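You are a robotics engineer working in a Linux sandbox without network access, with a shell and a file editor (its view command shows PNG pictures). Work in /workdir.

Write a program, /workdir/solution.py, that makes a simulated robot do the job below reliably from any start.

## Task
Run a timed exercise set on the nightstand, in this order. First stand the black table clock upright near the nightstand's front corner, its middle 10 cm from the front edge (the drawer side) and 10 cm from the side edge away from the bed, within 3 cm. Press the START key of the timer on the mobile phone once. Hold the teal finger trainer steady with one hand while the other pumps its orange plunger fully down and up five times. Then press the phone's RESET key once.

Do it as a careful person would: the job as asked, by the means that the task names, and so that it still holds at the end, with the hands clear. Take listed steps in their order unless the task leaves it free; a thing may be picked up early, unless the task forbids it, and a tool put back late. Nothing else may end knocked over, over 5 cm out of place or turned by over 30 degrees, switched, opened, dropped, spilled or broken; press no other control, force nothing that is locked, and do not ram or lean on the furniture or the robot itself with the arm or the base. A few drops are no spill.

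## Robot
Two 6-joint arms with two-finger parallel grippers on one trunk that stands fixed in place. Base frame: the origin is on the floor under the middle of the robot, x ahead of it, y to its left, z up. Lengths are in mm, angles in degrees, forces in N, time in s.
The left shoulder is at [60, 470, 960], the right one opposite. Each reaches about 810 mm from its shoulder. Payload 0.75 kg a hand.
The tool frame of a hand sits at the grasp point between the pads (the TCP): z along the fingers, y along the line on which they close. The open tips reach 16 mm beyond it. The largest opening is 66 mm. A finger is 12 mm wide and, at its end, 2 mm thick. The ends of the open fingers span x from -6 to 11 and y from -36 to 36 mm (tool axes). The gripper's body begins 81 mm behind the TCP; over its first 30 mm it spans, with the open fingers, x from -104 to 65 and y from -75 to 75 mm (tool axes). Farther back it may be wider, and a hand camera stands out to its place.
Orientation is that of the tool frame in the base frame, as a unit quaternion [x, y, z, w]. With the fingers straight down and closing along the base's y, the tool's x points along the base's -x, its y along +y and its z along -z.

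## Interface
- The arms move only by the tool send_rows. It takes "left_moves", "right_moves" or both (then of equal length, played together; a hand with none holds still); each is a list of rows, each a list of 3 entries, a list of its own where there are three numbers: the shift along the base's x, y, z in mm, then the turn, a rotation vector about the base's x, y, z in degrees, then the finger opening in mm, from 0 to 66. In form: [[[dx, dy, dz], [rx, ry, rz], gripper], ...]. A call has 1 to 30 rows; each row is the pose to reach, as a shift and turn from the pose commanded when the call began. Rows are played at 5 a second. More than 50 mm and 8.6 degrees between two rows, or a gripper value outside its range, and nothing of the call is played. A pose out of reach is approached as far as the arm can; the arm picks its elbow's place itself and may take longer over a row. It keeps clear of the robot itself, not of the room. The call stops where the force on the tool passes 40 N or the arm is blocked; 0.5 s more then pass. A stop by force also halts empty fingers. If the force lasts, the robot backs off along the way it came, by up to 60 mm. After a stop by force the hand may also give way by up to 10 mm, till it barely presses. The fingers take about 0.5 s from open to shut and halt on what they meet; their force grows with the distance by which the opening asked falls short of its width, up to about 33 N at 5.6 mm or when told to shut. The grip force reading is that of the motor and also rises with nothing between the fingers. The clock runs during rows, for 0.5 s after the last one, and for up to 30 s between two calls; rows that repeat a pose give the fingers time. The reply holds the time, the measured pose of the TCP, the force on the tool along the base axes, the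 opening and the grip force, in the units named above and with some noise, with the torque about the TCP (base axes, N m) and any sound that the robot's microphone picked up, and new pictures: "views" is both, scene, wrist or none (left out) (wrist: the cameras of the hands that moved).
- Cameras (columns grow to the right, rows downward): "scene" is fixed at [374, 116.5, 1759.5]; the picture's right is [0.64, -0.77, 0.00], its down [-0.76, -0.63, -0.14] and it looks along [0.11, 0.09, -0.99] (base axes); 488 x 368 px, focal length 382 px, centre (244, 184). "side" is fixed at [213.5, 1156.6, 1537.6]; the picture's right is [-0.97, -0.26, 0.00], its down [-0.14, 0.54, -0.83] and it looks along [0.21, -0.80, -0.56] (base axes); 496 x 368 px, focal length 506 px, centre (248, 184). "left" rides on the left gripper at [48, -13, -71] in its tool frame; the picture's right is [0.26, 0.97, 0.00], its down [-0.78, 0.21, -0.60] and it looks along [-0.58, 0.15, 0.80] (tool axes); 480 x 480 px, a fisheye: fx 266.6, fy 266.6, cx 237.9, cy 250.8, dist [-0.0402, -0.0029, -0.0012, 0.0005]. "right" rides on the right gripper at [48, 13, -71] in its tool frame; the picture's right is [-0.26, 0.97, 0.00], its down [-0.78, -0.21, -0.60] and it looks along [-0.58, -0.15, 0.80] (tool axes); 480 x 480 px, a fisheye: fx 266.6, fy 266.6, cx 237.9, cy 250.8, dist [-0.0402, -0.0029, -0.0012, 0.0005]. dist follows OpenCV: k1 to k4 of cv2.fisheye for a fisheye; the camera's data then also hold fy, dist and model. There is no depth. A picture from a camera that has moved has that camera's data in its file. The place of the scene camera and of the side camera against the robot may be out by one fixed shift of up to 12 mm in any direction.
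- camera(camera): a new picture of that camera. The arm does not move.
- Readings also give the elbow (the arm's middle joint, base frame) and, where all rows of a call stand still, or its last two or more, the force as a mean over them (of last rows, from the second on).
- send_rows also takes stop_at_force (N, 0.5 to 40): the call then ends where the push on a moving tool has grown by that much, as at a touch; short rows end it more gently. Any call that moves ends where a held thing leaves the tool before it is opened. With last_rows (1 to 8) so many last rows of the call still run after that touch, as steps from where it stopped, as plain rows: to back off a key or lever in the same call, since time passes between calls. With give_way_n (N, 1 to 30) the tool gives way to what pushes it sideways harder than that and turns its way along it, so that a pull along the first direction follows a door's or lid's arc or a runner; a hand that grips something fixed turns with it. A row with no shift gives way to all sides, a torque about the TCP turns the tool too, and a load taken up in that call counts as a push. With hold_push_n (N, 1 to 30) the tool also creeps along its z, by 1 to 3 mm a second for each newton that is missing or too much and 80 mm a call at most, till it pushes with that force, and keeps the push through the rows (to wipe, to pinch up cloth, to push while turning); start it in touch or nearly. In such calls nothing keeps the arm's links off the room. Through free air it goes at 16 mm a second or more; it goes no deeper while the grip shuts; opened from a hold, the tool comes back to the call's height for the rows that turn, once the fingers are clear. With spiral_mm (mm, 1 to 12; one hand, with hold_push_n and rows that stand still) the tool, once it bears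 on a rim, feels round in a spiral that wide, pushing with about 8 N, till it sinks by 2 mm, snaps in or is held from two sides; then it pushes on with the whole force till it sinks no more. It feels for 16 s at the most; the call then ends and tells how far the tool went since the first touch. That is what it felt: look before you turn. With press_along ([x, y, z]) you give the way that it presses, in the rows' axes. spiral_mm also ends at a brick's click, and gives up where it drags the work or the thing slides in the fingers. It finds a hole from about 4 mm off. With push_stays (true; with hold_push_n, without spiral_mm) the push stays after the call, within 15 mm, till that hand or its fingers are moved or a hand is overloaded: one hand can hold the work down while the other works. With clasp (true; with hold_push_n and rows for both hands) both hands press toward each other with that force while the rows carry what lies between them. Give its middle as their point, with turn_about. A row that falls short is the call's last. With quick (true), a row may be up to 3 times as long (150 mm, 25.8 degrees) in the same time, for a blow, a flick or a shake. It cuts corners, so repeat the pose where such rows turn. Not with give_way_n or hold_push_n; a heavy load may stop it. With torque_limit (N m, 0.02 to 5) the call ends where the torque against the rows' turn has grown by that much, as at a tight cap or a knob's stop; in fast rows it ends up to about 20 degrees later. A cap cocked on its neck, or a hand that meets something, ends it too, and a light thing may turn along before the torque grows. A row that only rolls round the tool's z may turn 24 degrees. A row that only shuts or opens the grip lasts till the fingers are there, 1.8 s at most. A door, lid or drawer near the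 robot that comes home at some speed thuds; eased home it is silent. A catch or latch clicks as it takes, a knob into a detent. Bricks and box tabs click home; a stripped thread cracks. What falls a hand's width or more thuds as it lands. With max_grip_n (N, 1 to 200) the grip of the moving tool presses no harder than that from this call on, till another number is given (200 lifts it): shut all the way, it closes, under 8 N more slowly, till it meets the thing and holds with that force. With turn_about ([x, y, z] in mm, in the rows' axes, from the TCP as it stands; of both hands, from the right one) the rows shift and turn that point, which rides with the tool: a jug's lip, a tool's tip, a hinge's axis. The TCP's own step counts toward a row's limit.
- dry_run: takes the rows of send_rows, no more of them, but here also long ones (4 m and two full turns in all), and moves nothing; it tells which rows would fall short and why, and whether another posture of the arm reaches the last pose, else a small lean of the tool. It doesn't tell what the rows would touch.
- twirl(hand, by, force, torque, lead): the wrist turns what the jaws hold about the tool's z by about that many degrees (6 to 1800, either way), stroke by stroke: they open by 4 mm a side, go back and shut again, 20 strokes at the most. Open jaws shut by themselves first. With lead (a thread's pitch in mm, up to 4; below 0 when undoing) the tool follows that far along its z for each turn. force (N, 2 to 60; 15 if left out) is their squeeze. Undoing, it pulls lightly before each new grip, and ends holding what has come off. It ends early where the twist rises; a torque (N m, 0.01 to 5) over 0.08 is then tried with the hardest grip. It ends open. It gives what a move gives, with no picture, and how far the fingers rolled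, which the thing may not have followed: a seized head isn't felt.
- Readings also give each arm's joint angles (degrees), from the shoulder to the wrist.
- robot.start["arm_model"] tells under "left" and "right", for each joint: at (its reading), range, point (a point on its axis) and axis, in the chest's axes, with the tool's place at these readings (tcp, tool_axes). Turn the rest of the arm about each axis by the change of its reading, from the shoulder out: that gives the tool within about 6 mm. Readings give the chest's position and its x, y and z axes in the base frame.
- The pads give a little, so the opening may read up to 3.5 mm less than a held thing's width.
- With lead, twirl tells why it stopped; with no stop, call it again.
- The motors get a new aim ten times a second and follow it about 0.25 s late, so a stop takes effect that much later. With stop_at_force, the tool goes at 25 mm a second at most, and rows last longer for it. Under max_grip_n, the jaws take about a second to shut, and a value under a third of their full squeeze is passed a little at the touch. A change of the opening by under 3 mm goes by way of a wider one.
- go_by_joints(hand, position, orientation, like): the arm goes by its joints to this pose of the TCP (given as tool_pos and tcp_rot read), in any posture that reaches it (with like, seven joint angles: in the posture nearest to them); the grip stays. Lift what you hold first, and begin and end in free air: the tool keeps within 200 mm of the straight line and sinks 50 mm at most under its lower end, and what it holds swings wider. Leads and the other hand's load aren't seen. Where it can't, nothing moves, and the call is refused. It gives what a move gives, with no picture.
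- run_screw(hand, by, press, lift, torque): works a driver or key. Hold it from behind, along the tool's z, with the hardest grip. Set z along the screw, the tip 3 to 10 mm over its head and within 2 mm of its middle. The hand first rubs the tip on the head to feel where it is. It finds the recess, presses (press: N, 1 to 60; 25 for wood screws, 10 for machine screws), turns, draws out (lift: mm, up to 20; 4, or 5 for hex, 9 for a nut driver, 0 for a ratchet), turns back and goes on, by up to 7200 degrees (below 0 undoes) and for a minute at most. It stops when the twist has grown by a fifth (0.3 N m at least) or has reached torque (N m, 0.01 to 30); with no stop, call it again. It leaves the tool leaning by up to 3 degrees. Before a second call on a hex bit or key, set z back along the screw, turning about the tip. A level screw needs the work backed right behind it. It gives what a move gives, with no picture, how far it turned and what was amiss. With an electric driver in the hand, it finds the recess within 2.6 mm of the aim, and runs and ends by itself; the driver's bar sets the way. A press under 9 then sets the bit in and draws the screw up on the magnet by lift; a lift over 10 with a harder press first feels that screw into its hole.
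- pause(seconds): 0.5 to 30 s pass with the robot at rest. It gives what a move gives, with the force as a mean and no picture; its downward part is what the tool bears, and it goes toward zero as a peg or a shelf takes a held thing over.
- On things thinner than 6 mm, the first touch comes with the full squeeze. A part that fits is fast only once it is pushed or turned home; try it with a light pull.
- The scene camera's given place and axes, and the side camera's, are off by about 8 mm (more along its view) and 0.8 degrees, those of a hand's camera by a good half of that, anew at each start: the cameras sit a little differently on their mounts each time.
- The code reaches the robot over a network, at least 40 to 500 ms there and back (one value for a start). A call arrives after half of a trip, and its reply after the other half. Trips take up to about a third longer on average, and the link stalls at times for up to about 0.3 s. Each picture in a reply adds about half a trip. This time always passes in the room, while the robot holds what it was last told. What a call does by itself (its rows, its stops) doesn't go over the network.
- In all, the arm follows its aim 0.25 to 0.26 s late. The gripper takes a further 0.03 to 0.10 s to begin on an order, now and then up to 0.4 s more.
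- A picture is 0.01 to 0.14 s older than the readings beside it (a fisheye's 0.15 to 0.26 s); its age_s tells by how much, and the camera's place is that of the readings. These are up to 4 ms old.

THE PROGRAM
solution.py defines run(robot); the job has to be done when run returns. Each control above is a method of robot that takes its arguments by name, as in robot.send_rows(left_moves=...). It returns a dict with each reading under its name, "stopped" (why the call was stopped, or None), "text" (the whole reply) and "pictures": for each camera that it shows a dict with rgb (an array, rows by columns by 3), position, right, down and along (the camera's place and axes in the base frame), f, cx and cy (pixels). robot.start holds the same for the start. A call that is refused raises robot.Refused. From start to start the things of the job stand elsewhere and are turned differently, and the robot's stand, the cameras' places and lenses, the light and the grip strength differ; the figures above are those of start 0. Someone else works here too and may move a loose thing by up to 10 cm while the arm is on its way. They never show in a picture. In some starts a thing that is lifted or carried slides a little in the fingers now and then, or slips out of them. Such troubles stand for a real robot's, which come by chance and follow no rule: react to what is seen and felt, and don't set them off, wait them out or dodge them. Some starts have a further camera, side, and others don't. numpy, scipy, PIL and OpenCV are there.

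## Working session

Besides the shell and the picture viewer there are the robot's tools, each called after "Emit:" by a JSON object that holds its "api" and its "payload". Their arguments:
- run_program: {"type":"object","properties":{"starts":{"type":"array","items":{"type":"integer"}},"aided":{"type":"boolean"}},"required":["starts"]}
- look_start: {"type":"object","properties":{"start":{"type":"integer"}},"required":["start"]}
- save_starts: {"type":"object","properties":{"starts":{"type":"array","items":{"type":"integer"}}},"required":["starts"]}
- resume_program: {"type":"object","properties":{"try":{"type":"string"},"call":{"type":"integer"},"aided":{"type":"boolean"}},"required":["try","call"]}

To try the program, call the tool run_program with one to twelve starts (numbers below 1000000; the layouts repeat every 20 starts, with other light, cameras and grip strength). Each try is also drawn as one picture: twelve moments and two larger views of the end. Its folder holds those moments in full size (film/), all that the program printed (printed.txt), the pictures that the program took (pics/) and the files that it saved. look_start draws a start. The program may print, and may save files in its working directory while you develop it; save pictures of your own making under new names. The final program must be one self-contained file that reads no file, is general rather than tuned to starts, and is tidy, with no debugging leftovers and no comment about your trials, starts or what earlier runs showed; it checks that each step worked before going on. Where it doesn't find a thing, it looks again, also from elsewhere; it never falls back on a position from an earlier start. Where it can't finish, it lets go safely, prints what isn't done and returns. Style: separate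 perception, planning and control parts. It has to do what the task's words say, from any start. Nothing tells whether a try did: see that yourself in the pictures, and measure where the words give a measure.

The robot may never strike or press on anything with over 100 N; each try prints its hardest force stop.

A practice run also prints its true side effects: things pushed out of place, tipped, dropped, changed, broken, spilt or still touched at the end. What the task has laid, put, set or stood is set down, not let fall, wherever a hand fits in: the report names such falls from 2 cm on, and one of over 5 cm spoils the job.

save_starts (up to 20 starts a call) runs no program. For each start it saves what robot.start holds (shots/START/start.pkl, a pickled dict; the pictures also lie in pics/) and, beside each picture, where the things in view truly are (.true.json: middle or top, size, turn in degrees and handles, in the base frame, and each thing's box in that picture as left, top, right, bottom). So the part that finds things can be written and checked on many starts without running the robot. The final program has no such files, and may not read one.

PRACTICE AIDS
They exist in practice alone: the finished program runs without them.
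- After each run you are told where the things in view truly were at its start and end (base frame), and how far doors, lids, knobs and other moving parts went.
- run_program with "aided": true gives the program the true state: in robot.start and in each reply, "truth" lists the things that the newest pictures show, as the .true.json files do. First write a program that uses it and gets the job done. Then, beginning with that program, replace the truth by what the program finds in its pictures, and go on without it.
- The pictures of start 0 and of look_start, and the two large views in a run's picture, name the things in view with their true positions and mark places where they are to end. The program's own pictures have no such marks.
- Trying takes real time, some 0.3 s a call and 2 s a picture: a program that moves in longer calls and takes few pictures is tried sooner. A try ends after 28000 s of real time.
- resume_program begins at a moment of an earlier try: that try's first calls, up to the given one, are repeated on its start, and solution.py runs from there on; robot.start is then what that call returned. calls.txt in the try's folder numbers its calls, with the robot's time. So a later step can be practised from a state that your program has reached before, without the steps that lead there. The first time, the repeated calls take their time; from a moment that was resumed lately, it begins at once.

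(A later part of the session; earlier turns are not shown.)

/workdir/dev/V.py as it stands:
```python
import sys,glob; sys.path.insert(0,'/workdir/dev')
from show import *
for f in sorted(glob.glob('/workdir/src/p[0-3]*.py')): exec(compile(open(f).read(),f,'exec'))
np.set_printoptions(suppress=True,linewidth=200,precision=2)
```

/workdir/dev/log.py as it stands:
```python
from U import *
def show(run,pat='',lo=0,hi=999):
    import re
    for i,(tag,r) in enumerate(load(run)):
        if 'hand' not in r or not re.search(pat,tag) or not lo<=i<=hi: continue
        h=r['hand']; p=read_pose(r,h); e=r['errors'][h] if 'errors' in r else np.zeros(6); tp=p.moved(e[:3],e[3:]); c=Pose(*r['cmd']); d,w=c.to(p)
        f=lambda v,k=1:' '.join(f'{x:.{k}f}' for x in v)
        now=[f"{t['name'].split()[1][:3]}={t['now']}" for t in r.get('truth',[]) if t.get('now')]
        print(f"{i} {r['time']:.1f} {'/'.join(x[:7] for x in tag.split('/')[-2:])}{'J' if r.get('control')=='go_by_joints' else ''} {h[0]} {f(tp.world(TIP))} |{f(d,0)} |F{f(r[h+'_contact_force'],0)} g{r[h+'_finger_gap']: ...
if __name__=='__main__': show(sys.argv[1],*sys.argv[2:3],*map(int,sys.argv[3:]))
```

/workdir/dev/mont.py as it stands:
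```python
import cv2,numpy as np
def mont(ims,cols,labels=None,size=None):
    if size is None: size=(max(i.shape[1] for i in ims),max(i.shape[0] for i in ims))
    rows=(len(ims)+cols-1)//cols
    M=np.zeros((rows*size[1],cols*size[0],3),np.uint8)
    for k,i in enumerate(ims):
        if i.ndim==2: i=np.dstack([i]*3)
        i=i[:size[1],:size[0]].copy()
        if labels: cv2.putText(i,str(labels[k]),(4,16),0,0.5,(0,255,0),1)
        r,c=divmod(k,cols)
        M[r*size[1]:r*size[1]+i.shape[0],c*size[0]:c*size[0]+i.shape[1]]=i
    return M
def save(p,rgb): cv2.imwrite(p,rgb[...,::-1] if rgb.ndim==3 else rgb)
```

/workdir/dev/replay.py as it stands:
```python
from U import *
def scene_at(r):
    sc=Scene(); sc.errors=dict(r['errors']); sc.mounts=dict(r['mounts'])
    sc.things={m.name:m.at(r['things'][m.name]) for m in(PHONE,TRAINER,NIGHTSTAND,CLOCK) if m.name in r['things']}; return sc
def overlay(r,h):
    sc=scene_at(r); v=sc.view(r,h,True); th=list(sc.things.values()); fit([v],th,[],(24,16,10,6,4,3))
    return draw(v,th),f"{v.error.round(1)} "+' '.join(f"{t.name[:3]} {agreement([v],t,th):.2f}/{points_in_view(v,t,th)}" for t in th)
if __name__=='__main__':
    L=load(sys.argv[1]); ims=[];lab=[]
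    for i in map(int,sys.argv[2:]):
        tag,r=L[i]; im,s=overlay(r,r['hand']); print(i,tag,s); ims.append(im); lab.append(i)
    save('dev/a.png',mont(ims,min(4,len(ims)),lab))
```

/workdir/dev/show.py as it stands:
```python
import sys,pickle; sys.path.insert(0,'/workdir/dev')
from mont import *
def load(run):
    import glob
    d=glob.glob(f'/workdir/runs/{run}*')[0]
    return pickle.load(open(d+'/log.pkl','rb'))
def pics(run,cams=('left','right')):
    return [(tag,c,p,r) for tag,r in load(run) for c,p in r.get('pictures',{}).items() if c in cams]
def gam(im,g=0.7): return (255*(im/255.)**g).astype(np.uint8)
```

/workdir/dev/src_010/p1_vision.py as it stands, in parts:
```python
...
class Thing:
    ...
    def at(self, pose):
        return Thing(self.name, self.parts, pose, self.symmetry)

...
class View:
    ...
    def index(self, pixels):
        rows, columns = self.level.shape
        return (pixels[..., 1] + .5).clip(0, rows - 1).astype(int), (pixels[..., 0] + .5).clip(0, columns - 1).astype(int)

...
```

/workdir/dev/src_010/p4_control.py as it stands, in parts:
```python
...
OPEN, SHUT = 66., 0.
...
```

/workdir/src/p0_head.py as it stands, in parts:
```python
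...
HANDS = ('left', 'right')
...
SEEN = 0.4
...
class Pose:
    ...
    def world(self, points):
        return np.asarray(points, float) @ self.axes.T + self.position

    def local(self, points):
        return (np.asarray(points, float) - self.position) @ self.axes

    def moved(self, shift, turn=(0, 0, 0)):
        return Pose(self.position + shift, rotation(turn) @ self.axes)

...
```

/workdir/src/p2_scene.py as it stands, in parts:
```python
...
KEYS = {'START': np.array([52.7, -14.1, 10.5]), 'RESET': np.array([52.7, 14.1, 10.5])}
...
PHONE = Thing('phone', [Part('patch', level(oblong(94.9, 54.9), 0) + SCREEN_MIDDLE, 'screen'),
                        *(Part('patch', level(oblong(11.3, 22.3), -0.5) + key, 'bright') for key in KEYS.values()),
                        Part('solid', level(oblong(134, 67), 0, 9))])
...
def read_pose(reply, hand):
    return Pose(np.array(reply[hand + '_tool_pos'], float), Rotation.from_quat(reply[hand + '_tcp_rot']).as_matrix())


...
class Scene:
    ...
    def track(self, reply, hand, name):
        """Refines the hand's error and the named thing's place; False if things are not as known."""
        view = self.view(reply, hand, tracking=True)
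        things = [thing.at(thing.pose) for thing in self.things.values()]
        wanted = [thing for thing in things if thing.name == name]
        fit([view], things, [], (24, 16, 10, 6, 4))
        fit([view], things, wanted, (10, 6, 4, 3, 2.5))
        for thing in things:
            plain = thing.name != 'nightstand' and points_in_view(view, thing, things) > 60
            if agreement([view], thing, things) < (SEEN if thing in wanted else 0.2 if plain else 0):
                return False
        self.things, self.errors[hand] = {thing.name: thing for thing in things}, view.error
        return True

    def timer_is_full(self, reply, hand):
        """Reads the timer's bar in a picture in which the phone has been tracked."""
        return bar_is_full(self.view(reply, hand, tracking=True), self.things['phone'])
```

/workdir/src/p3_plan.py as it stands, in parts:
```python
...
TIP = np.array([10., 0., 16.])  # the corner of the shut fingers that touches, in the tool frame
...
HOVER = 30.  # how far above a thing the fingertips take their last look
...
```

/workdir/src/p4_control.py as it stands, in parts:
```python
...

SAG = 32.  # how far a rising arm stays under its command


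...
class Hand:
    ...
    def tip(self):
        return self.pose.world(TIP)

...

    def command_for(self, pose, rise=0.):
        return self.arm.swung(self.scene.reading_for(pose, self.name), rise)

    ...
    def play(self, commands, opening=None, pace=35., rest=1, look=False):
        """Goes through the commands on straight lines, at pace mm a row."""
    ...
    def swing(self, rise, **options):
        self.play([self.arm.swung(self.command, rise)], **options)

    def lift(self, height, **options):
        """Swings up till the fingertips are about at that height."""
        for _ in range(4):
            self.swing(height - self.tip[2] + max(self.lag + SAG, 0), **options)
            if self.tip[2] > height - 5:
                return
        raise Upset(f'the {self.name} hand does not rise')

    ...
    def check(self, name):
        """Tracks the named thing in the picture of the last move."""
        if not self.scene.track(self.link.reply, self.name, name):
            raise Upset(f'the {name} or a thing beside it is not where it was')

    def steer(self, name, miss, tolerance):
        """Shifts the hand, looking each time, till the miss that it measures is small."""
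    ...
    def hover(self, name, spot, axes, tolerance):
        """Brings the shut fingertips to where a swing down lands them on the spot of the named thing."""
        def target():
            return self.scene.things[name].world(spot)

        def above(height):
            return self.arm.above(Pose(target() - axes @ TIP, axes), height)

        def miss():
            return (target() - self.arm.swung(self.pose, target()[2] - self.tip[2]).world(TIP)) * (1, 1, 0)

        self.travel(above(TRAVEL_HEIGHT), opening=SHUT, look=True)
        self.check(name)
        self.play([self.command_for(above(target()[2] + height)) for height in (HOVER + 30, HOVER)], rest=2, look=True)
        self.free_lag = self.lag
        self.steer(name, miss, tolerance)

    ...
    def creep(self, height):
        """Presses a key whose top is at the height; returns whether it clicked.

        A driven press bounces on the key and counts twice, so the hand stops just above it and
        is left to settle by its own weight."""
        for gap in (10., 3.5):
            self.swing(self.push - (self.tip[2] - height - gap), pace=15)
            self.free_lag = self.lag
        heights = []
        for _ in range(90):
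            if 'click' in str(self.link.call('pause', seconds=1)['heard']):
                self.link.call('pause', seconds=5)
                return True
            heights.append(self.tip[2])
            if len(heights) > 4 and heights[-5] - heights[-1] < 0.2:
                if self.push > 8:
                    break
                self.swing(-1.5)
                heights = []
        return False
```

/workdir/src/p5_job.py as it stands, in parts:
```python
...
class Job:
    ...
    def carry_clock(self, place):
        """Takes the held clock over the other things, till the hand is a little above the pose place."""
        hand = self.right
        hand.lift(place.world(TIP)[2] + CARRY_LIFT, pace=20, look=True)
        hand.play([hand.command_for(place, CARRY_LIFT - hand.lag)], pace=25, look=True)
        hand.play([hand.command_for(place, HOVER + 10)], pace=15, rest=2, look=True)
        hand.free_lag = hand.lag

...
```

View /workdir/runs/025_start0/film.png

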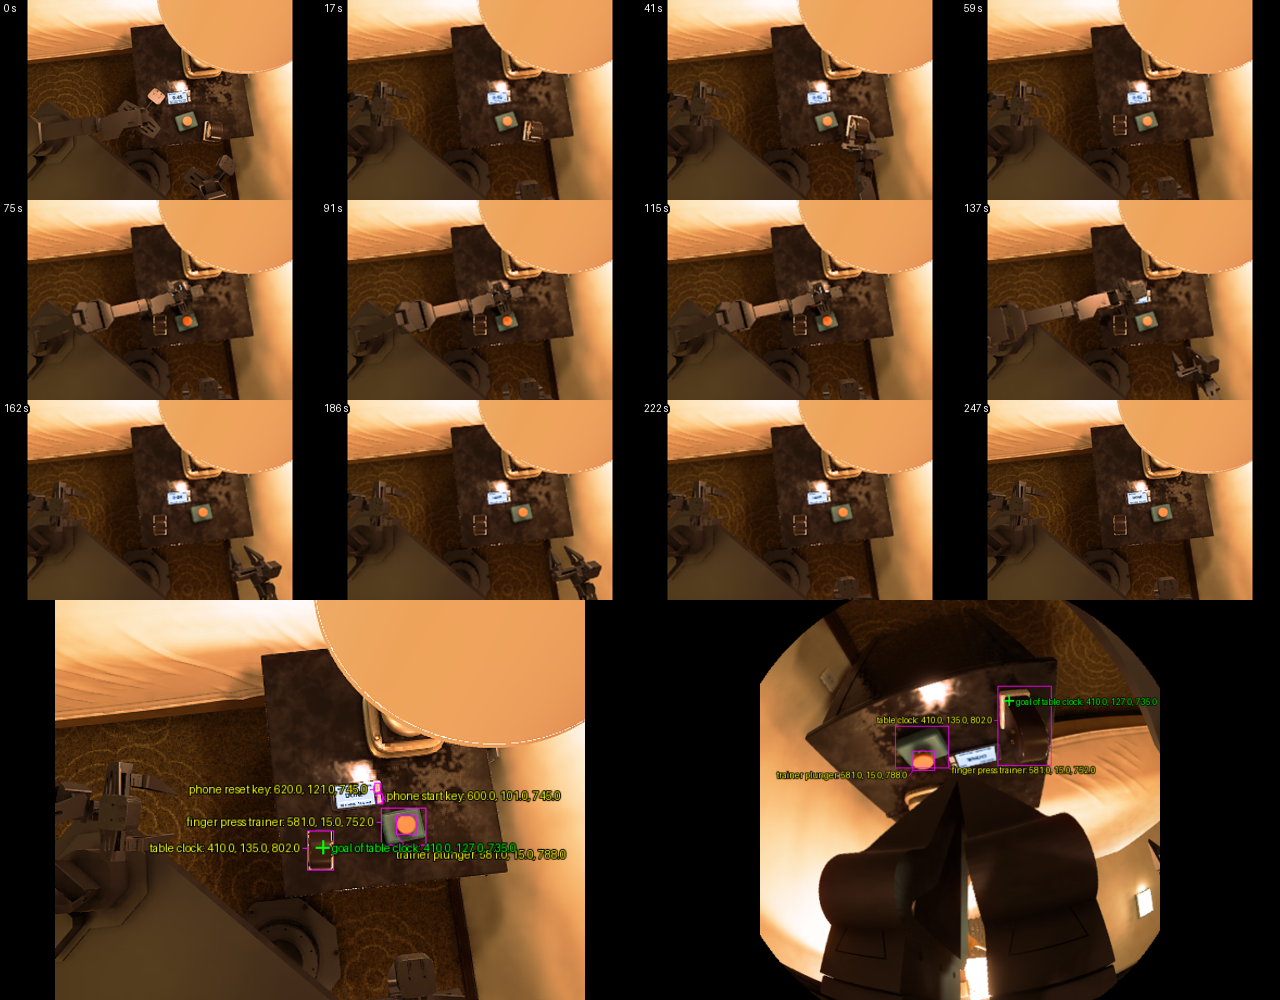

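```bash
cd /workdir && cat > dev/moves.py <<'E'
from U import *
def moves(run):
    last={}
    for i,(tag,r) in enumerate(load(run)):
        for t in r.get('truth',[]):
            if t['name'] in('table clock','finger press trainer','mobile phone'):
                v=np.array([*t['centre'],t['yaw'],t['tilt']])
                if t['name'] in last and np.abs(v-last[t['name']]).max()>2: print(' ',i,r['time'],tag[-28:],t['name'],last[t['name']],'->',v)
                if t['name'] not in last or np.abs(v-last[t['name']]).max()>2: last[t['name']]=v
if __name__=='__main__': moves(sys.argv[1])
E
python dev/moves.py 025; python dev/log.py 025 'hover' 80 200; python - <<'E'
import sys; sys.path.insert(0,'dev')
from U import *
L=load('025')
for i in (72,73,74,75,85,86,87): print(i,L[i][0],L[i][1]['things']['trainer'],L[i][1]['errors']['right'],[t['centre'] for t in L[i][1].get('truth',[]) if t['name']=='finger press trainer'])
E
python dev/replay.py 025 73 74 86 96
```

```text
  20 39.3 clock/carry_clock/lift/swing table clock [ 538.  -73.  802. -149.    0.] -> [ 548.  -63.  880. -149.    7.]
  21 40.6 clock/carry_clock/lift/swing table clock [ 548.  -63.  880. -149.    7.] -> [ 549.  -62.  890. -149.    8.]
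  22 43.6 move_clock/carry_clock table clock [ 549.  -62.  890. -149.    8.] -> [ 416.  147.  913. -141.    9.]
  23 46.2 move_clock/carry_clock table clock [ 416.  147.  913. -141.    9.] -> [ 411.  137.  821. -140.    1.]
  24 48.7 ock/release_clock/bear/swing table clock [ 411.  137.  821. -140.    1.] -> [ 410.  135.  802. -140.    0.]
  74 141.0 exercise/hover finger press trainer [ 503.   47.  752. -123.    0.] -> [ 581.   15.  752. -130.    0.]
84 161.9 hover/travelJ r 518.0 -150.2 933.3 |-1 2 -1 |F4 2 6 g66    
85 163.5 hover/travel r 518.6 -151.3 931.0 |-0 1 -3 |F-1 1 4 g0    P
86 166.3 exercis/hover r 592.7 -19.4 788.4 |-5 -4 -11 |F-16 -12 8 g0    P
96 185.9 hover/travelJ r 518.0 -150.2 932.3 |-1 1 -2 |F4 1 6 g66    
97 187.4 hover/travel r 518.7 -150.8 931.6 |-0 1 -3 |F2 2 5 g0    P
98 190.2 exercis/hover r 593.0 -19.4 785.0 |-5 -4 -14 |F-16 -12 9 g0    P
108 209.8 hover/travelJ r 517.7 -150.0 932.8 |-1 2 -2 |F3 3 6 g66    
109 211.5 hover/travel r 518.5 -151.4 931.8 |-0 1 -3 |F1 2 6 g0    P
110 214.3 exercis/hover r 592.9 -19.7 787.4 |-5 -4 -12 |F-16 -11 8 g0    P
120 234.1 hover/travelJ r 518.0 -150.2 932.8 |-0 2 -2 |F3 1 6 g66    
121 235.6 hover/travel r 517.8 -151.9 930.2 |-1 0 -4 |F3 1 4 g0    P
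122 238.4 exercis/hover r 594.9 -19.4 788.1 |-3 -3 -11 |F-16 -12 9 g0    P
72 exercise/hover/travel [502.53  50.14  56.23] [ 0.01  0.64 -2.97 -0.13  0.14  1.33] [[503.0, 47.0, 752.0]]
73 exercise/hover/travel [502.53  50.14  56.23] [ 0.01  0.64 -2.97 -0.13  0.14  1.33] [[503.0, 47.0, 752.0]]
74 exercise/hover [502.54  48.67  57.44] [ 3.83 -1.65  0.12  0.64 -0.29  0.76] [[581.0, 15.0, 752.0]]
75 look_around/travel [502.54  48.67  57.44] [ 3.83 -1.65  0.12  0.64 -0.29  0.76] [[581.0, 15.0, 752.0]]
85 exercise/hover/travel [580.08  18.89  49.98] [ 0.23  0.91 -3.12 -0.11  0.18  1.31] [[581.0, 15.0, 752.0]]
86 exercise/hover [579.9   18.51  51.07] [ 4.19  1.11  0.06  0.54 -0.72  0.44] [[581.0, 15.0, 752.0]]
87 look_around/travel [579.9   18.51  51.07] [ 4.19  1.11  0.06  0.54 -0.72  0.44] [[581.0, 15.0, 752.0]]
73 exercise/hover/travel [ 3.3 -0.4  0.3  0.5 -0.4  0.7] pho 0.72/67 tra 0.61/100 nig 0.76/126 clo 0.81/123
74 exercise/hover [ 3.5 -3.  -6.2  2.4  0.2  0.8] pho 0.53/37 tra 0.06/263 nig 0.12/33 clo 0.72/86
86 exercise/hover [ 3.2  0.9  1.   0.3 -0.7  0.9] pho 0.48/63 tra 0.35/270 nig 0.63/62 clo 0.00/0Traceback (most recent call last):
  File "/workdir/dev/replay.py", line 11, in <module>
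    tag,r=L[i]; im,s=overlay(r,r['hand']); print(i,tag,s); ims.append(im); lab.append(i)
                     ~~~~~~~^^^^^^^^^^^^^
  File "/workdir/dev/replay.py", line 6, in overlay
    sc=scene_at(r); v=sc.view(r,h,True); th=list(sc.things.values()); fit([v],th,[],(24,16,10,6,4,3))
                      ~~~~~~~^^^^^^^^^^
  File "/workdir/src/p2_scene.py", line 169, in view
    picture = reply['pictures'][camera]
              ~~~~~~~~~~~~~~~~~^^^^^^^^
KeyError: 'right'
```

```bash
cd /workdir && python dev/replay.py 025 74 85 86
```

```text
74 exercise/hover [ 3.5 -3.  -6.2  2.4  0.2  0.8] pho 0.53/37 tra 0.06/263 nig 0.12/33 clo 0.72/86
85 exercise/hover/travel [ 4.1  1.3  0.2  0.5 -0.7  0.4] pho 0.75/52 tra 0.57/97 nig 0.78/129 clo 0.74/47
86 exercise/hover [ 3.2  0.9  1.   0.3 -0.7  0.9] pho 0.48/63 tra 0.35/270 nig 0.63/62 clo 0.00/0
```

View /workdir/dev/a.png

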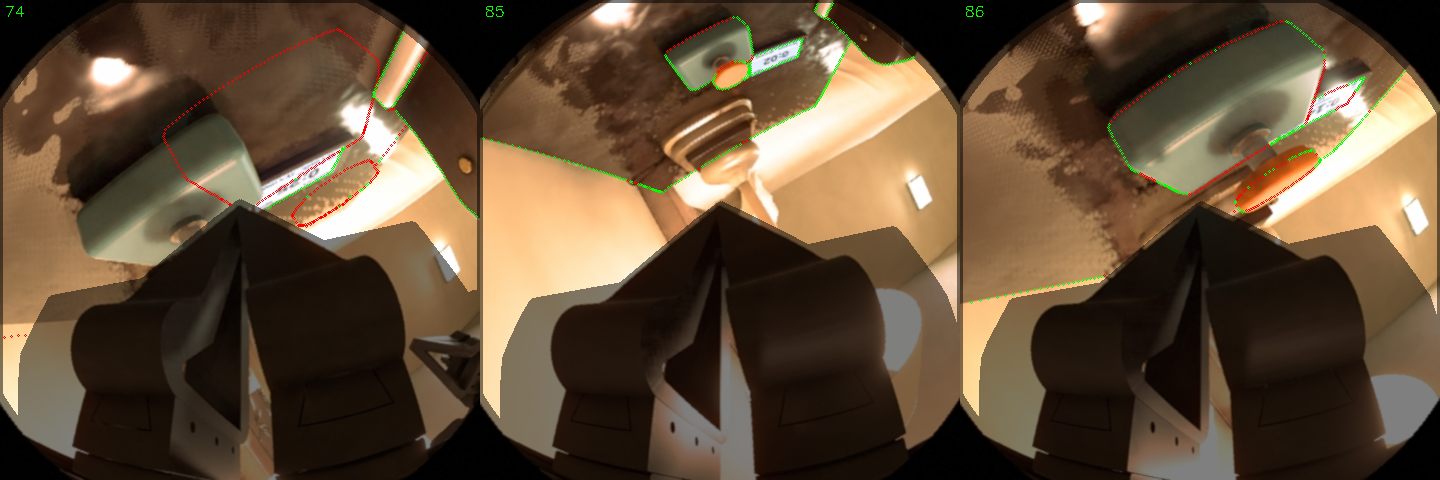

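```bash
cd /workdir
python dev/log.py 024 'press' 0 30 | cut -c1-120 | awk '{print $1,$2,$7,$11,$12,$13,$15,$16}' | paste -sd'|'; python dev/log.py 023 'press' 0 60 | awk '{print $1,$2,$7,$11,$12,$15,$16}' | paste -sd'|'
```

```text
5 85.8 748.0 |F-0 0 5  |6 88.9 747.0 |F-6 6 5  |7 92.0 746.5 |F-8 4 5  |8 95.2 746.1 |F-5 5 4 sta=0.2 |9 98.3 745.9 |F-5 3 5 sta=0.6 |10 101.4 745.6 |F-4 3 4 click sta=0.9|11 108.1 745.4 |F-2 3 5 sta=1.0 |15 116.3 748.7 |F-6 3 4  |16 119.4 747.7 |F-6 3 4  |17 122.5 747.0 |F-4 3 5  |18 125.7 746.3 |F-5 2 4 sta=0.1 |19 128.8 746.0 |F-4 2 3 sta=0.4 |20 131.9 745.9 |F-3 1 4 click sta=0.7|21 138.6 745.5 |F-3 1 4 sta=1.0 |22 139.9 745.0 |F-8 5 12 sta=1.0 |26 148.0 746.7 |F-11 8 5  |27 151.1 746.6 |F-7 7 4 sta=0.1 |28 154.2 746.4 |F-7 5 5 sta=0.3 |29 157.3 745.9 |F-4 4 4 click sta=0.6|30 164.1 745.4 |F-3 2 4 sta=1.0 
5 85.0 748.1 |F-5 2  |6 87.3 747.6 |F-5 3  |7 89.6 746.9 |F-4 3  |8 91.9 746.4 |F-5 2  |9 94.3 746.0 |F-4 3 sta=0.2 |10 96.6 745.7 |F-3 2 sta=0.5 |11 98.9 745.5 |F-4 2 click sta=0.7|15 106.3 750.3 |F-1 1  |16 108.6 749.2 |F-1 1  |17 110.9 748.5 |F-2 3  |18 113.2 747.7 |F-2 2  |19 115.6 747.0 |F-3 2  |20 117.9 746.6 |F-3 3  |21 120.2 746.2 |F-2 1 sta=0.1 |22 122.6 746.1 |F-3 2 sta=0.3 |23 124.9 745.9 |F-2 2 sta=0.5 |24 127.2 745.7 |F-2 1 click sta=0.7|25 128.4 745.3 |F-7 4 sta=1.0 |29 135.7 747.7 |F-9 6  |30 138.0 747.3 |F-8 5  |31 140.3 747.0 |F-7 4  |32 142.7 746.6 |F-7 4  |33 145.0 746.4 |F-5 4 sta=0.1 |34 147.3 746.1 |F-5 3 sta=0.3 |35 149.7 746.1 |F-3 3 sta=0.5 |36 152.0 746.0 |F-4 2 click sta=0.6|40 159.3 747.3 |F-13 8  |41 161.7 747.1 |F-11 6  |42 164.0 746.9 |F-10 6  |43 166.3 746.7 |F-8 5  |44 168.6 746.5 |F-7 5 sta=0.1 |45 171.0 746.2 |F-6 4 sta=0.3 |46 173.3 746.0 |F-6 3 sta=0.5 |47 175.6 745.8 |F-6 2 click sta=0.7|48 176.7 745.7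 |F-15 9 click sta=1.0|52 184.1 748.5 |F-7 4  |53 186.4 748.0 |F-8 5  |54 188.7 747.4 |F-8 5  |55 191.1 746.9 |F-7 4  |56 193.6 746.7 |F-5 3 sta=0.1 |57 195.9 746.4 |F-5 3 sta=0.3 |58 198.2 746.2 |F-5 4 sta=0.5 |59 200.6 745.8 |F-4 2 click sta=0.7
```

```bash
cd /workdir && python - <<'E'
p=open('src/p4_control.py').read()
p=p.replace("SAG = 32.  # how far a rising arm stays under its command\n","SAG, DROOP = 42., 10.  # how far a rising and a sinking arm stay under their command\n")
p=p.replace("    def command_for(self, pose, rise=0.):","    def command_for(self, pose, rise=DROOP):")
old=p[p.index("        self.play([self.command_for(above(target()[2] + height)) for"):p.index("        self.steer(name, miss, tolerance)")]
p=p.replace(old,"""        for height in (HOVER + 40, HOVER):
            self.check(name)
            self.play([self.command_for(above(target()[2] + height))], rest=2, look=True)
        self.free_lag = self.lag
""").replace("""opening=SHUT, look=True)
        self.check(name)
""","""opening=SHUT, look=True)
""")
old=p[p.index("        for gap in (10., 3.5):"):]
p=p.replace(old,"""        for gap in (9., 2.5, 2.5):
            if self.tip[2] > height + gap + 1:
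                self.swing(self.push - (self.tip[2] - height - gap), pace=15)
                self.free_lag = self.lag
        heights = []
        while self.push < 8 and len(heights) < 60:
            self.wait(1.2)
            if 'click' in str(self.link.reply['heard']):
                self.wait(5)
                return True
            heights.append(self.tip[2])
            if len(heights) % 4 == 0 and heights[-4] - heights[-1] < 0.15:
                self.swing(-1.5)
        return False
""")
p=p.replace("""    def lift(self, height""","""    def wait(self, seconds):
        self.play([self.command], rest=round(5 * seconds) - 1)

    def lift(self, height""")
open('src/p4_control.py','w').write(p)
p=open('src/p5_job.py').read()
p=p.replace("hand.command_for(place, HOVER + 10)","hand.command_for(place, HOVER + 20)")
open('src/p5_job.py','w').write(p)
p=open('src/p2_scene.py').read()
p=p.replace("< (SEEN if thing in wanted else 0.2 if plain else 0)","< (0.25 if thing in wanted else 0.15 if plain else 0)")
open('src/p2_scene.py','w').write(p)
E
sh dev/build.sh
```

```text
1188 solution.py
```

Emit:
{"api": "run_program", "payload": {"starts": [1,2,3,5,6,19], "aided": true}}

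```text
start 1: the program ran to its end; ended at 241 s after 126 calls; force stops 0; side effects: none; picture: runs/026_start1/film.png
truly, at the start (base frame, mm): table clock middle [551.0, 15.0, 802.0], turned -149.0 degrees; nightstand top top [523.0, 297.0, 735.0], turned -135.0 degrees; phone start key middle [565.0, 137.0, 745.0], slid to -0.0 (shut 0.0, open 1.0); finger press trainer middle [433.0, 47.0, 752.0], turned -131.0 degrees; trainer plunger middle [433.0, 47.0, 788.0], slid to -0.0 (shut 0.0, open 15.0); phone reset key middle [584.0, 157.0, 745.0], slid to -0.0 (shut 0.0, open 1.0); mobile phone middle [537.0, 184.0, 740.0], turned -45.0 degrees; bedside lamp switch middle [673.0, 232.0, 782.0], slid to -0.0 (shut 0.0, open 4.0); bedside lamp middle [764.0, 212.0, 1132.0], turned -135.0 degrees
truly, at the end (base frame, mm): table clock middle [373.0, 166.0, 802.0], turned -136.0 degrees; nightstand top top [523.0, 297.0, 735.0], turned -135.0 degrees; phone start key middle [564.0, 137.0, 745.0], slid to -0.0 (shut 0.0, open 1.0); finger press trainer middle [433.0, 47.0, 752.0], turned -130.0 degrees; trainer plunger middle [433.0, 47.0, 788.0], slid to -0.0 (shut 0.0, open 15.0); phone reset key middle [584.0, 157.0, 745.0], slid to -0.0 (shut 0.0, open 1.0)
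truly, parts that move: phone start key slides from 0 (shut) to 1 (open) mm: -0 at the start, -0 to 0.9 on the way, -0 at the end; trainer plunger slides from 0 (shut) to 15 (open) mm: -0 at the start, -0 to 15 on the way, -0 at the end; phone reset key slides from 0 (shut) to 1 (open) mm: -0 at the start, -0 to 0.9 on the way, -0 at the end; bedside lamp switch slides from 0 (shut) to 4 (open) mm: -0 at the start, -0 to -0 on the way, -0 at the end; top nightstand drawer slides from 0 (shut) to 330 (open) mm: 0 at the start, 0 to 0 on the way, 0 at the end

start 2: the program ran to its end; ended at 192 s after 105 calls; force stops 0; side effects: none; picture: runs/026_start2/film.png
truly, at the start (base frame, mm): table clock middle [525.0, -50.0, 802.0], turned -149.0 degrees; nightstand top top [523.0, 297.0, 735.0], turned -135.0 degrees; phone start key middle [565.0, 137.0, 745.0], slid to -0.0 (shut 0.0, open 1.0); finger press trainer middle [444.0, 65.0, 752.0], turned 127.0 degrees; trainer plunger middle [444.0, 65.0, 788.0], slid to -0.0 (shut 0.0, open 15.0); phone reset key middle [584.0, 157.0, 745.0], slid to -0.0 (shut 0.0, open 1.0); mobile phone middle [537.0, 184.0, 740.0], turned -45.0 degrees; bedside lamp switch middle [673.0, 232.0, 782.0], slid to -0.0 (shut 0.0, open 4.0); bedside lamp middle [764.0, 212.0, 1132.0], turned -135.0 degrees; top nightstand drawer middle [586.0, 253.0, 600.0], slid to 0.0 (shut 0.0, open 330.0)
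truly, at the end (base frame, mm): table clock middle [375.0, 165.0, 802.0], turned -137.0 degrees; nightstand top top [523.0, 297.0, 735.0], turned -135.0 degrees; phone start key middle [565.0, 137.0, 745.0], slid to -0.0 (shut 0.0, open 1.0); finger press trainer middle [444.0, 65.0, 752.0], turned 128.0 degrees; trainer plunger middle [444.0, 65.0, 788.0], slid to -0.0 (shut 0.0, open 15.0); phone reset key middle [584.0, 157.0, 745.0], slid to -0.0 (shut 0.0, open 1.0)
truly, parts that move: phone start key slides from 0 (shut) to 1 (open) mm: -0 at the start, -0 to 1 on the way, -0 at the end; trainer plunger slides from 0 (shut) to 15 (open) mm: -0 at the start, -0 to 15 on the way, -0 at the end; phone reset key slides from 0 (shut) to 1 (open) mm: -0 at the start, -0 to 1 on the way, -0 at the end; bedside lamp switch slides from 0 (shut) to 4 (open) mm: -0 at the start, -0 to -0 on the way, -0 at the end; top nightstand drawer slides from 0 (shut) to 330 (open) mm: 0 at the start, 0 to 0 on the way, 0 at the end

start 3: the program ran to its end; ended at 206 s after 120 calls; force stops 0; side effects: none; picture: runs/026_start3/film.png
truly, at the start (base frame, mm): table clock middle [560.0, -72.0, 802.0], turned -149.0 degrees; nightstand top top [523.0, 226.0, 735.0], turned -135.0 degrees; phone start key middle [565.0, 66.0, 745.0], slid to -0.0 (shut 0.0, open 1.0); finger press trainer middle [463.0, 1.0, 752.0], turned 120.0 degrees; trainer plunger middle [463.0, 1.0, 788.0], slid to -0.0 (shut 0.0, open 15.0); phone reset key middle [584.0, 86.0, 745.0], slid to -0.0 (shut 0.0, open 1.0); mobile phone middle [537.0, 113.0, 740.0], turned -45.0 degrees
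truly, at the end (base frame, mm): table clock middle [382.0, 91.0, 802.0], turned -141.0 degrees; nightstand top top [523.0, 226.0, 735.0], turned -135.0 degrees; phone start key middle [564.0, 66.0, 745.0], slid to -0.0 (shut 0.0, open 1.0); finger press trainer middle [464.0, 2.0, 752.0], turned 119.0 degrees; trainer plunger middle [464.0, 2.0, 788.0], slid to -0.0 (shut 0.0, open 15.0); phone reset key middle [584.0, 86.0, 745.0], slid to -0.0 (shut 0.0, open 1.0); mobile phone middle [537.0, 113.0, 740.0], turned -45.0 degrees
truly, parts that move: phone start key slides from 0 (shut) to 1 (open) mm: -0 at the start, -0 to 0.9 on the way, -0 at the end; trainer plunger slides from 0 (shut) to 15 (open) mm: -0 at the start, -0 to 15 on the way, -0 at the end; phone reset key slides from 0 (shut) to 1 (open) mm: -0 at the start, -0 to 1 on the way, -0 at the end; bedside lamp switch slides from 0 (shut) to 4 (open) mm: -0 at the start, -0 to -0 on the way, -0 at the end; top nightstand drawer slides from 0 (shut) to 330 (open) mm: 0 at the start, 0 to 0 on the way, 0 at the end

start 5: the program ran to its end; ended at 228 s after 112 calls; force stops 0; side effects: none; picture: runs/026_start5/film.png
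truly, at the start (base frame, mm): table clock middle [605.0, -39.0, 802.0], turned -149.0 degrees; nightstand top top [594.0, 297.0, 735.0], turned -135.0 degrees; phone start key middle [635.0, 137.0, 745.0], slid to -0.0 (shut 0.0, open 1.0); finger press trainer middle [499.0, 42.0, 752.0], turned -27.0 degrees; trainer plunger middle [499.0, 42.0, 788.0], slid to -0.0 (shut 0.0, open 15.0); phone reset key middle [655.0, 157.0, 745.0], slid to -0.0 (shut 0.0, open 1.0)
truly, at the end (base frame, mm): table clock middle [445.0, 166.0, 802.0], turned -131.0 degrees; nightstand top top [594.0, 297.0, 735.0], turned -135.0 degrees; phone start key middle [635.0, 137.0, 745.0], slid to -0.0 (shut 0.0, open 1.0); finger press trainer middle [499.0, 42.0, 752.0], turned -27.0 degrees; trainer plunger middle [499.0, 42.0, 788.0], slid to -0.0 (shut 0.0, open 15.0); phone reset key middle [655.0, 156.0, 745.0], slid to -0.0 (shut 0.0, open 1.0)
truly, parts that move: phone start key slides from 0 (shut) to 1 (open) mm: -0 at the start, -0 to 1 on the way, -0 at the end; trainer plunger slides from 0 (shut) to 15 (open) mm: -0 at the start, -0 to 15 on the way, -0 at the end; phone reset key slides from 0 (shut) to 1 (open) mm: -0 at the start, -0 to 0.9 on the way, -0 at the end; bedside lamp switch slides from 0 (shut) to 4 (open) mm: -0 at the start, -0 to -0 on the way, -0 at the end; top nightstand drawer slides from 0 (shut) to 330 (open) mm: 0 at the start, 0 to 0 on the way, 0 at the end

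start 6: the program ran to its end; ended at 139 s after 65 calls; force stops 0; side effects: none; picture: runs/026_start6/film.png
truly, at the start (base frame, mm): table clock middle [464.0, -13.0, 802.0], turned -149.0 degrees; nightstand top top [488.0, 332.0, 735.0], turned -135.0 degrees; phone start key middle [529.0, 172.0, 745.0], slid to -0.0 (shut 0.0, open 1.0); finger press trainer middle [404.0, 93.0, 752.0], turned 148.0 degrees; trainer plunger middle [404.0, 93.0, 788.0], slid to -0.0 (shut 0.0, open 15.0); phone reset key middle [549.0, 192.0, 745.0], slid to -0.0 (shut 0.0, open 1.0); mobile phone middle [502.0, 219.0, 740.0], turned -45.0 degrees; bedside lamp switch middle [638.0, 267.0, 782.0], slid to -0.0 (shut 0.0, open 4.0); bedside lamp middle [728.0, 247.0, 1132.0], turned -135.0 degrees; top nightstand drawer middle [551.0, 288.0, 600.0], slid to 0.0 (shut 0.0, open 330.0)
truly, at the end (base frame, mm): table clock middle [464.0, -13.0, 802.0], turned -149.0 degrees; nightstand top top [488.0, 332.0, 735.0], turned -135.0 degrees; phone start key middle [529.0, 172.0, 745.0], slid to -0.0 (shut 0.0, open 1.0); finger press trainer middle [404.0, 93.0, 752.0], turned 148.0 degrees; trainer plunger middle [404.0, 93.0, 788.0], slid to -0.0 (shut 0.0, open 15.0); phone reset key middle [549.0, 192.0, 745.0], slid to -0.0 (shut 0.0, open 1.0); mobile phone middle [502.0, 219.0, 740.0], turned -45.0 degrees
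truly, parts that move: phone start key slides from 0 (shut) to 1 (open) mm: -0 at the start, -0 to -0 on the way, -0 at the end; trainer plunger slides from 0 (shut) to 15 (open) mm: -0 at the start, -0 to -0 on the way, -0 at the end; phone reset key slides from 0 (shut) to 1 (open) mm: -0 at the start, -0 to -0 on the way, -0 at the end; bedside lamp switch slides from 0 (shut) to 4 (open) mm: -0 at the start, -0 to -0 on the way, -0 at the end; top nightstand drawer slides from 0 (shut) to 330 (open) mm: 0 at the start, 0 to 0 on the way, 0 at the end
Looking again: the clock or a thing beside it is not where it was.
Looking again: the clock or a thing beside it is not where it was.
Looking again: the clock or a thing beside it is not where it was.
Looking again: the clock or a thing beside it is not where it was.
Looking again: the clock or a thing beside it is not where it was.
Stopped: too many upsets. Not done: stand the clock at its place; press START; pump the trainer; press RESET; check that the clock still stands at its place. Strokes made: 0 of 5.

start 19: the program ran to its end; ended at 207 s after 114 calls; force stops 0; side effects: none; picture: runs/026_start19/film.png
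truly, at the start (base frame, mm): table clock middle [524.0, -42.0, 802.0], turned -149.0 degrees; nightstand top top [488.0, 262.0, 735.0], turned -135.0 degrees; phone start key middle [529.0, 102.0, 745.0], slid to -0.0 (shut 0.0, open 1.0); finger press trainer middle [437.0, 21.0, 752.0], turned 56.0 degrees; trainer plunger middle [437.0, 21.0, 788.0], slid to -0.0 (shut 0.0, open 15.0); phone reset key middle [549.0, 121.0, 745.0], slid to -0.0 (shut 0.0, open 1.0); bedside lamp switch middle [638.0, 197.0, 782.0], slid to -0.0 (shut 0.0, open 4.0); mobile phone middle [502.0, 149.0, 740.0], turned -45.0 degrees; bedside lamp middle [728.0, 177.0, 1132.0], turned -135.0 degrees; top nightstand drawer middle [551.0, 218.0, 600.0], slid to 0.0 (shut 0.0, open 330.0)
truly, at the end (base frame, mm): table clock middle [337.0, 131.0, 802.0], turned -135.0 degrees; nightstand top top [488.0, 262.0, 735.0], turned -135.0 degrees; phone start key middle [529.0, 101.0, 745.0], slid to -0.0 (shut 0.0, open 1.0); finger press trainer middle [438.0, 22.0, 752.0], turned 56.0 degrees; trainer plunger middle [438.0, 22.0, 788.0], slid to -0.0 (shut 0.0, open 15.0); phone reset key middle [549.0, 121.0, 745.0], slid to -0.0 (shut 0.0, open 1.0); mobile phone middle [502.0, 148.0, 740.0], turned -45.0 degrees
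truly, parts that move: phone start key slides from 0 (shut) to 1 (open) mm: -0 at the start, -0 to 1 on the way, -0 at the end; trainer plunger slides from 0 (shut) to 15 (open) mm: -0 at the start, -0 to 15 on the way, -0 at the end; phone reset key slides from 0 (shut) to 1 (open) mm: -0 at the start, -0 to 0.9 on the way, -0 at the end; bedside lamp switch slides from 0 (shut) to 4 (open) mm: -0 at the start, -0 to -0 on the way, -0 at the end; top nightstand drawer slides from 0 (shut) to 330 (open) mm: 0 at the start, 0 to 0 on the way, 0 at the end
```

```bash
cd /workdir && cat > dev/rep.py <<'E'
from replay import *
import re
def now(r,name):
    v=[t['now'] for t in r.get('truth',[]) if name in t['name']]; return v[0] if v else None
def tip(r,h):
    e=r['errors'][h]; return read_pose(r,h).moved(e[:3],e[3:]).world(TIP)
def report(run):
    L=load(run); out=[run]; first=None
    F=max((np.linalg.norm(r[h+'_contact_force']),t.split('/')[-2:]) for t,r in L for h in HANDS)
    out.append(f"maxF {F[0]:.0f}@{F[1][0][:5]}")
    runs=[]
    for i,(t,r) in enumerate(L):
        if 'creep' in t:
            if 'creep' not in L[i-1][0]: runs.append([])
            runs[-1].append(i)
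    for idx in runs:
        waits=[i for i in idx if 'wait' in L[i][0]]
        if not waits: out.append('\n  key: no wait'); continue
        ck=[i for i in idx if 'click' in str(L[i][1].get('heard'))]; j=idx[-1]+1
        while 'lift' in L[j+1][0]: j+=1
        n=sum(str(L[i][1].get('heard')).count('click') for i in idx); m=sum(str(L[i][1].get('heard')).count('click') for i in range(idx[-1]+1,j+1))
        r=L[ck[0] if ck else idx[-1]][1]; ph=PHONE.at(r['things']['phone']); p=ph.local(tip(r,'left')); key='START' if p[1]<0 else 'RESET'
        nudges=sum('swing' in L[i][0] for i in idx if i>waits[0])
        sc=scene_at(L[j][1]); ok=sc.track(L[j][1],'left','phone'); full=sc.timer_is_full(L[j][1],'left')
        if key=='START' and first is None: first=r['time']
        e=L[idx[-1]][1]
        out.append(f"\n  {key} clicks {n}+{m} park {tip(L[waits[0]-1][1],'left')[2]-746.5:.1f} at{(p-KEYS[key]-(0,0,1)).round(1)} {r['time']-L[waits[0]-1][1]['time']:.0f}s nudges {nudges} sunk {tip(r,'left')[2]-tip(e,'left')[2]:.1f} key {now(r,key.lower())}->{now(e,key.lower())} bar {full}{'' if ok else ' UNTRACKED'}")
    P=[(t,r) for t,r in L if 'pump' in t]
    if P:
        seq=[now(r,'plunger') for t,r in P]
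        out.append(f"\n  pump {' '.join('%g'%round(s,1) if s is not None else '%.0f'%tip(r,'left')[2] for s,(t,r) in zip(seq,P))} bottom {min(tip(r,'left')[2] for t,r in P):.1f} holdFz {min(r['right_contact_force'][2] for t,r in P):.0f}..{max(r['right_contact_force'][2] for t,r in P):.0f} z {tip(P[-1][1],'right')[2]:.0f} done {P[-1][1]['time']-(first or 0):.0f}s")
    for i,(t,r) in enumerate(L):
        if r.get('stopped') or 'out of reach' in r['text'] or (r.get('heard') and 'creep' not in t and 'press_key/lift' not in t): out.append(f"\n  ! {i} {t[-30:]} {str(r.get('stopped'))[:80]} {r.get('heard')} {'REACH' if 'out of reach' in r['text'] else ''}")
    print(*out)
if __name__=='__main__':
    for a in sys.argv[1:]:
        for d in sorted(glob.glob(f'runs/{a}*')): report(d[5:]+'/')
E
sed -i "s|d=glob.glob(f'/workdir/runs/{run}\*')\[0\]|d=glob.glob(f'/workdir/runs/{run}'+('' if run.endswith('/') else '*'))[0]|" dev/show.py; python dev/rep.py 026; python dev/log.py 026_start6 grasp 0 30
```

```text
026_start1/ maxF 26@bear 
  START clicks 1+0 park 2.8 at[-1.3 -0.8 -1.5] 30s nudges 0 sunk 0.3 key 0.7->0.9 bar False 
  RESET clicks 1+0 park 2.2 at[-1.8  0.9 -1.1] 24s nudges 0 sunk 0.2 key 0.6->0.9 bar True 
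  pump 6.1 10.1 12.9 15 15 -0 14.9 -0 15 -0 15 -0 15 -0 bottom 782.5 holdFz 15..17 z 768 done 56s
026_start19/ maxF 29@bear 
  START clicks 1+0 park 0.9 at[0.3 2.5 0.1] 15s nudges 0 sunk 0.1 key 0.7->1.0 bar False 
  RESET clicks 1+0 park 3.3 at[ 2.1 -0.7  0.2] 29s nudges 0 sunk 0.3 key 0.6->0.9 bar True 
  pump 8.6 11.9 14.4 15 -0 15 -0 15 -0 15 -0 15 -0 bottom 785.5 holdFz 17..19 z 768 done 49s
026_start2/ maxF 26@exerc 
  START clicks 1+0 park 1.9 at[-1.2 -0.6 -0.3] 8s nudges 0 sunk 0.4 key 0.7->1.0 bar False 
  RESET clicks 1+0 park 1.9 at[-2.6  0.5 -0. ] 11s nudges 0 sunk 0.4 key 0.7->1.0 bar True 
  pump 8.1 10.1 14 15 15 -0 15 -0 15 -0 15 -0 15 -0 bottom 783.9 holdFz 12..13 z 769 done 50s
026_start3/ maxF 32@bear 
  START clicks 1+0 park 2.9 at[ 1.  -1.5  0.1] 34s nudges 0 sunk 0.6 key 0.7->0.9 bar False 
  RESET clicks 1+0 park 3.0 at[-0.9 -1.4  0.4] 14s nudges 0 sunk 0.4 key 0.7->1.0 bar True 
  pump 7.6 9.1 13.1 14.9 15 -0 15 -0 15 -0 15 -0 15 -0 bottom 785.3 holdFz 16..19 z 768 done 48s
026_start5/ maxF 26@sink 
  START clicks 1+0 park 1.6 at[-0.3 -0.3 -0.4] 14s nudges 0 sunk 0.4 key 0.7->1.0 bar False 
  RESET clicks 1+0 park 3.4 at[ 0.8  0.4 -0.3] 29s nudges 0 sunk 0.2 key 0.7->0.9 bar True 
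  pump 6.6 9.8 12.6 14.6 15 -0 15 -0 15 -0 15 -0 15 -0 bottom 784.9 holdFz 12..13 z 768 done 54s
026_start6/ maxF 16@calib
15 35.0 grasp_c/travelJ r 357.0 -71.2 917.2 |0 1 -2 |F2 1 5 g66    
16 36.4 grasp_c/travel r 356.8 -72.0 916.6 |0 0 -2 |F2 2 5 g66    P
26 58.2 grasp_c/travelJ r 357.0 -71.5 917.7 |-0 1 -1 |F2 1 6 g66    
27 59.6 grasp_c/travel r 357.1 -71.9 917.0 |0 0 -2 |F1 1 6 g66    P
```

```bash
cd /workdir && python dev/replay.py 026_start6 16 27; python - <<'E'
import sys; sys.path.insert(0,'dev')
from U import *
L=load('026_start6')
print(L[16][1]['things'],L[16][1]['errors'],L[16][1]['mounts'])
E
```

```text
16 move_clock/grasp_clock/travel [ 0.5  0.8 -2.7 -1.9 -2.3 -2. ] pho 0.32/59 tra 0.13/64 nig 0.71/93 clo 0.10/127
27 move_clock/grasp_clock/travel [-0.3  3.  -2.9 -2.  -2.5 -1.7] pho 0.32/59 tra 0.09/63 nig 0.68/92 clo 0.09/126
{'phone': array([501.14, 220.37, 315.11]), 'trainer': array([404.3 ,  93.8 , 148.39]), 'nightstand': array([609.27, 232.69,  45.25]), 'clock': array([464.59, -11.67,  30.79])} {'left': array([-0.23, -0.72,  4.  , -2.12, -0.28,  1.69]), 'right': array([ 0.32,  0.37, -1.13,  1.94,  0.4 ,  1.59])} {'left': array([-5.13,  4.2 , -5.67, -0.04, -0.03, -0.13]), 'right': array([ 1.46,  1.37,  0.83, -0.23, -0.1 ,  0.54])}
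```

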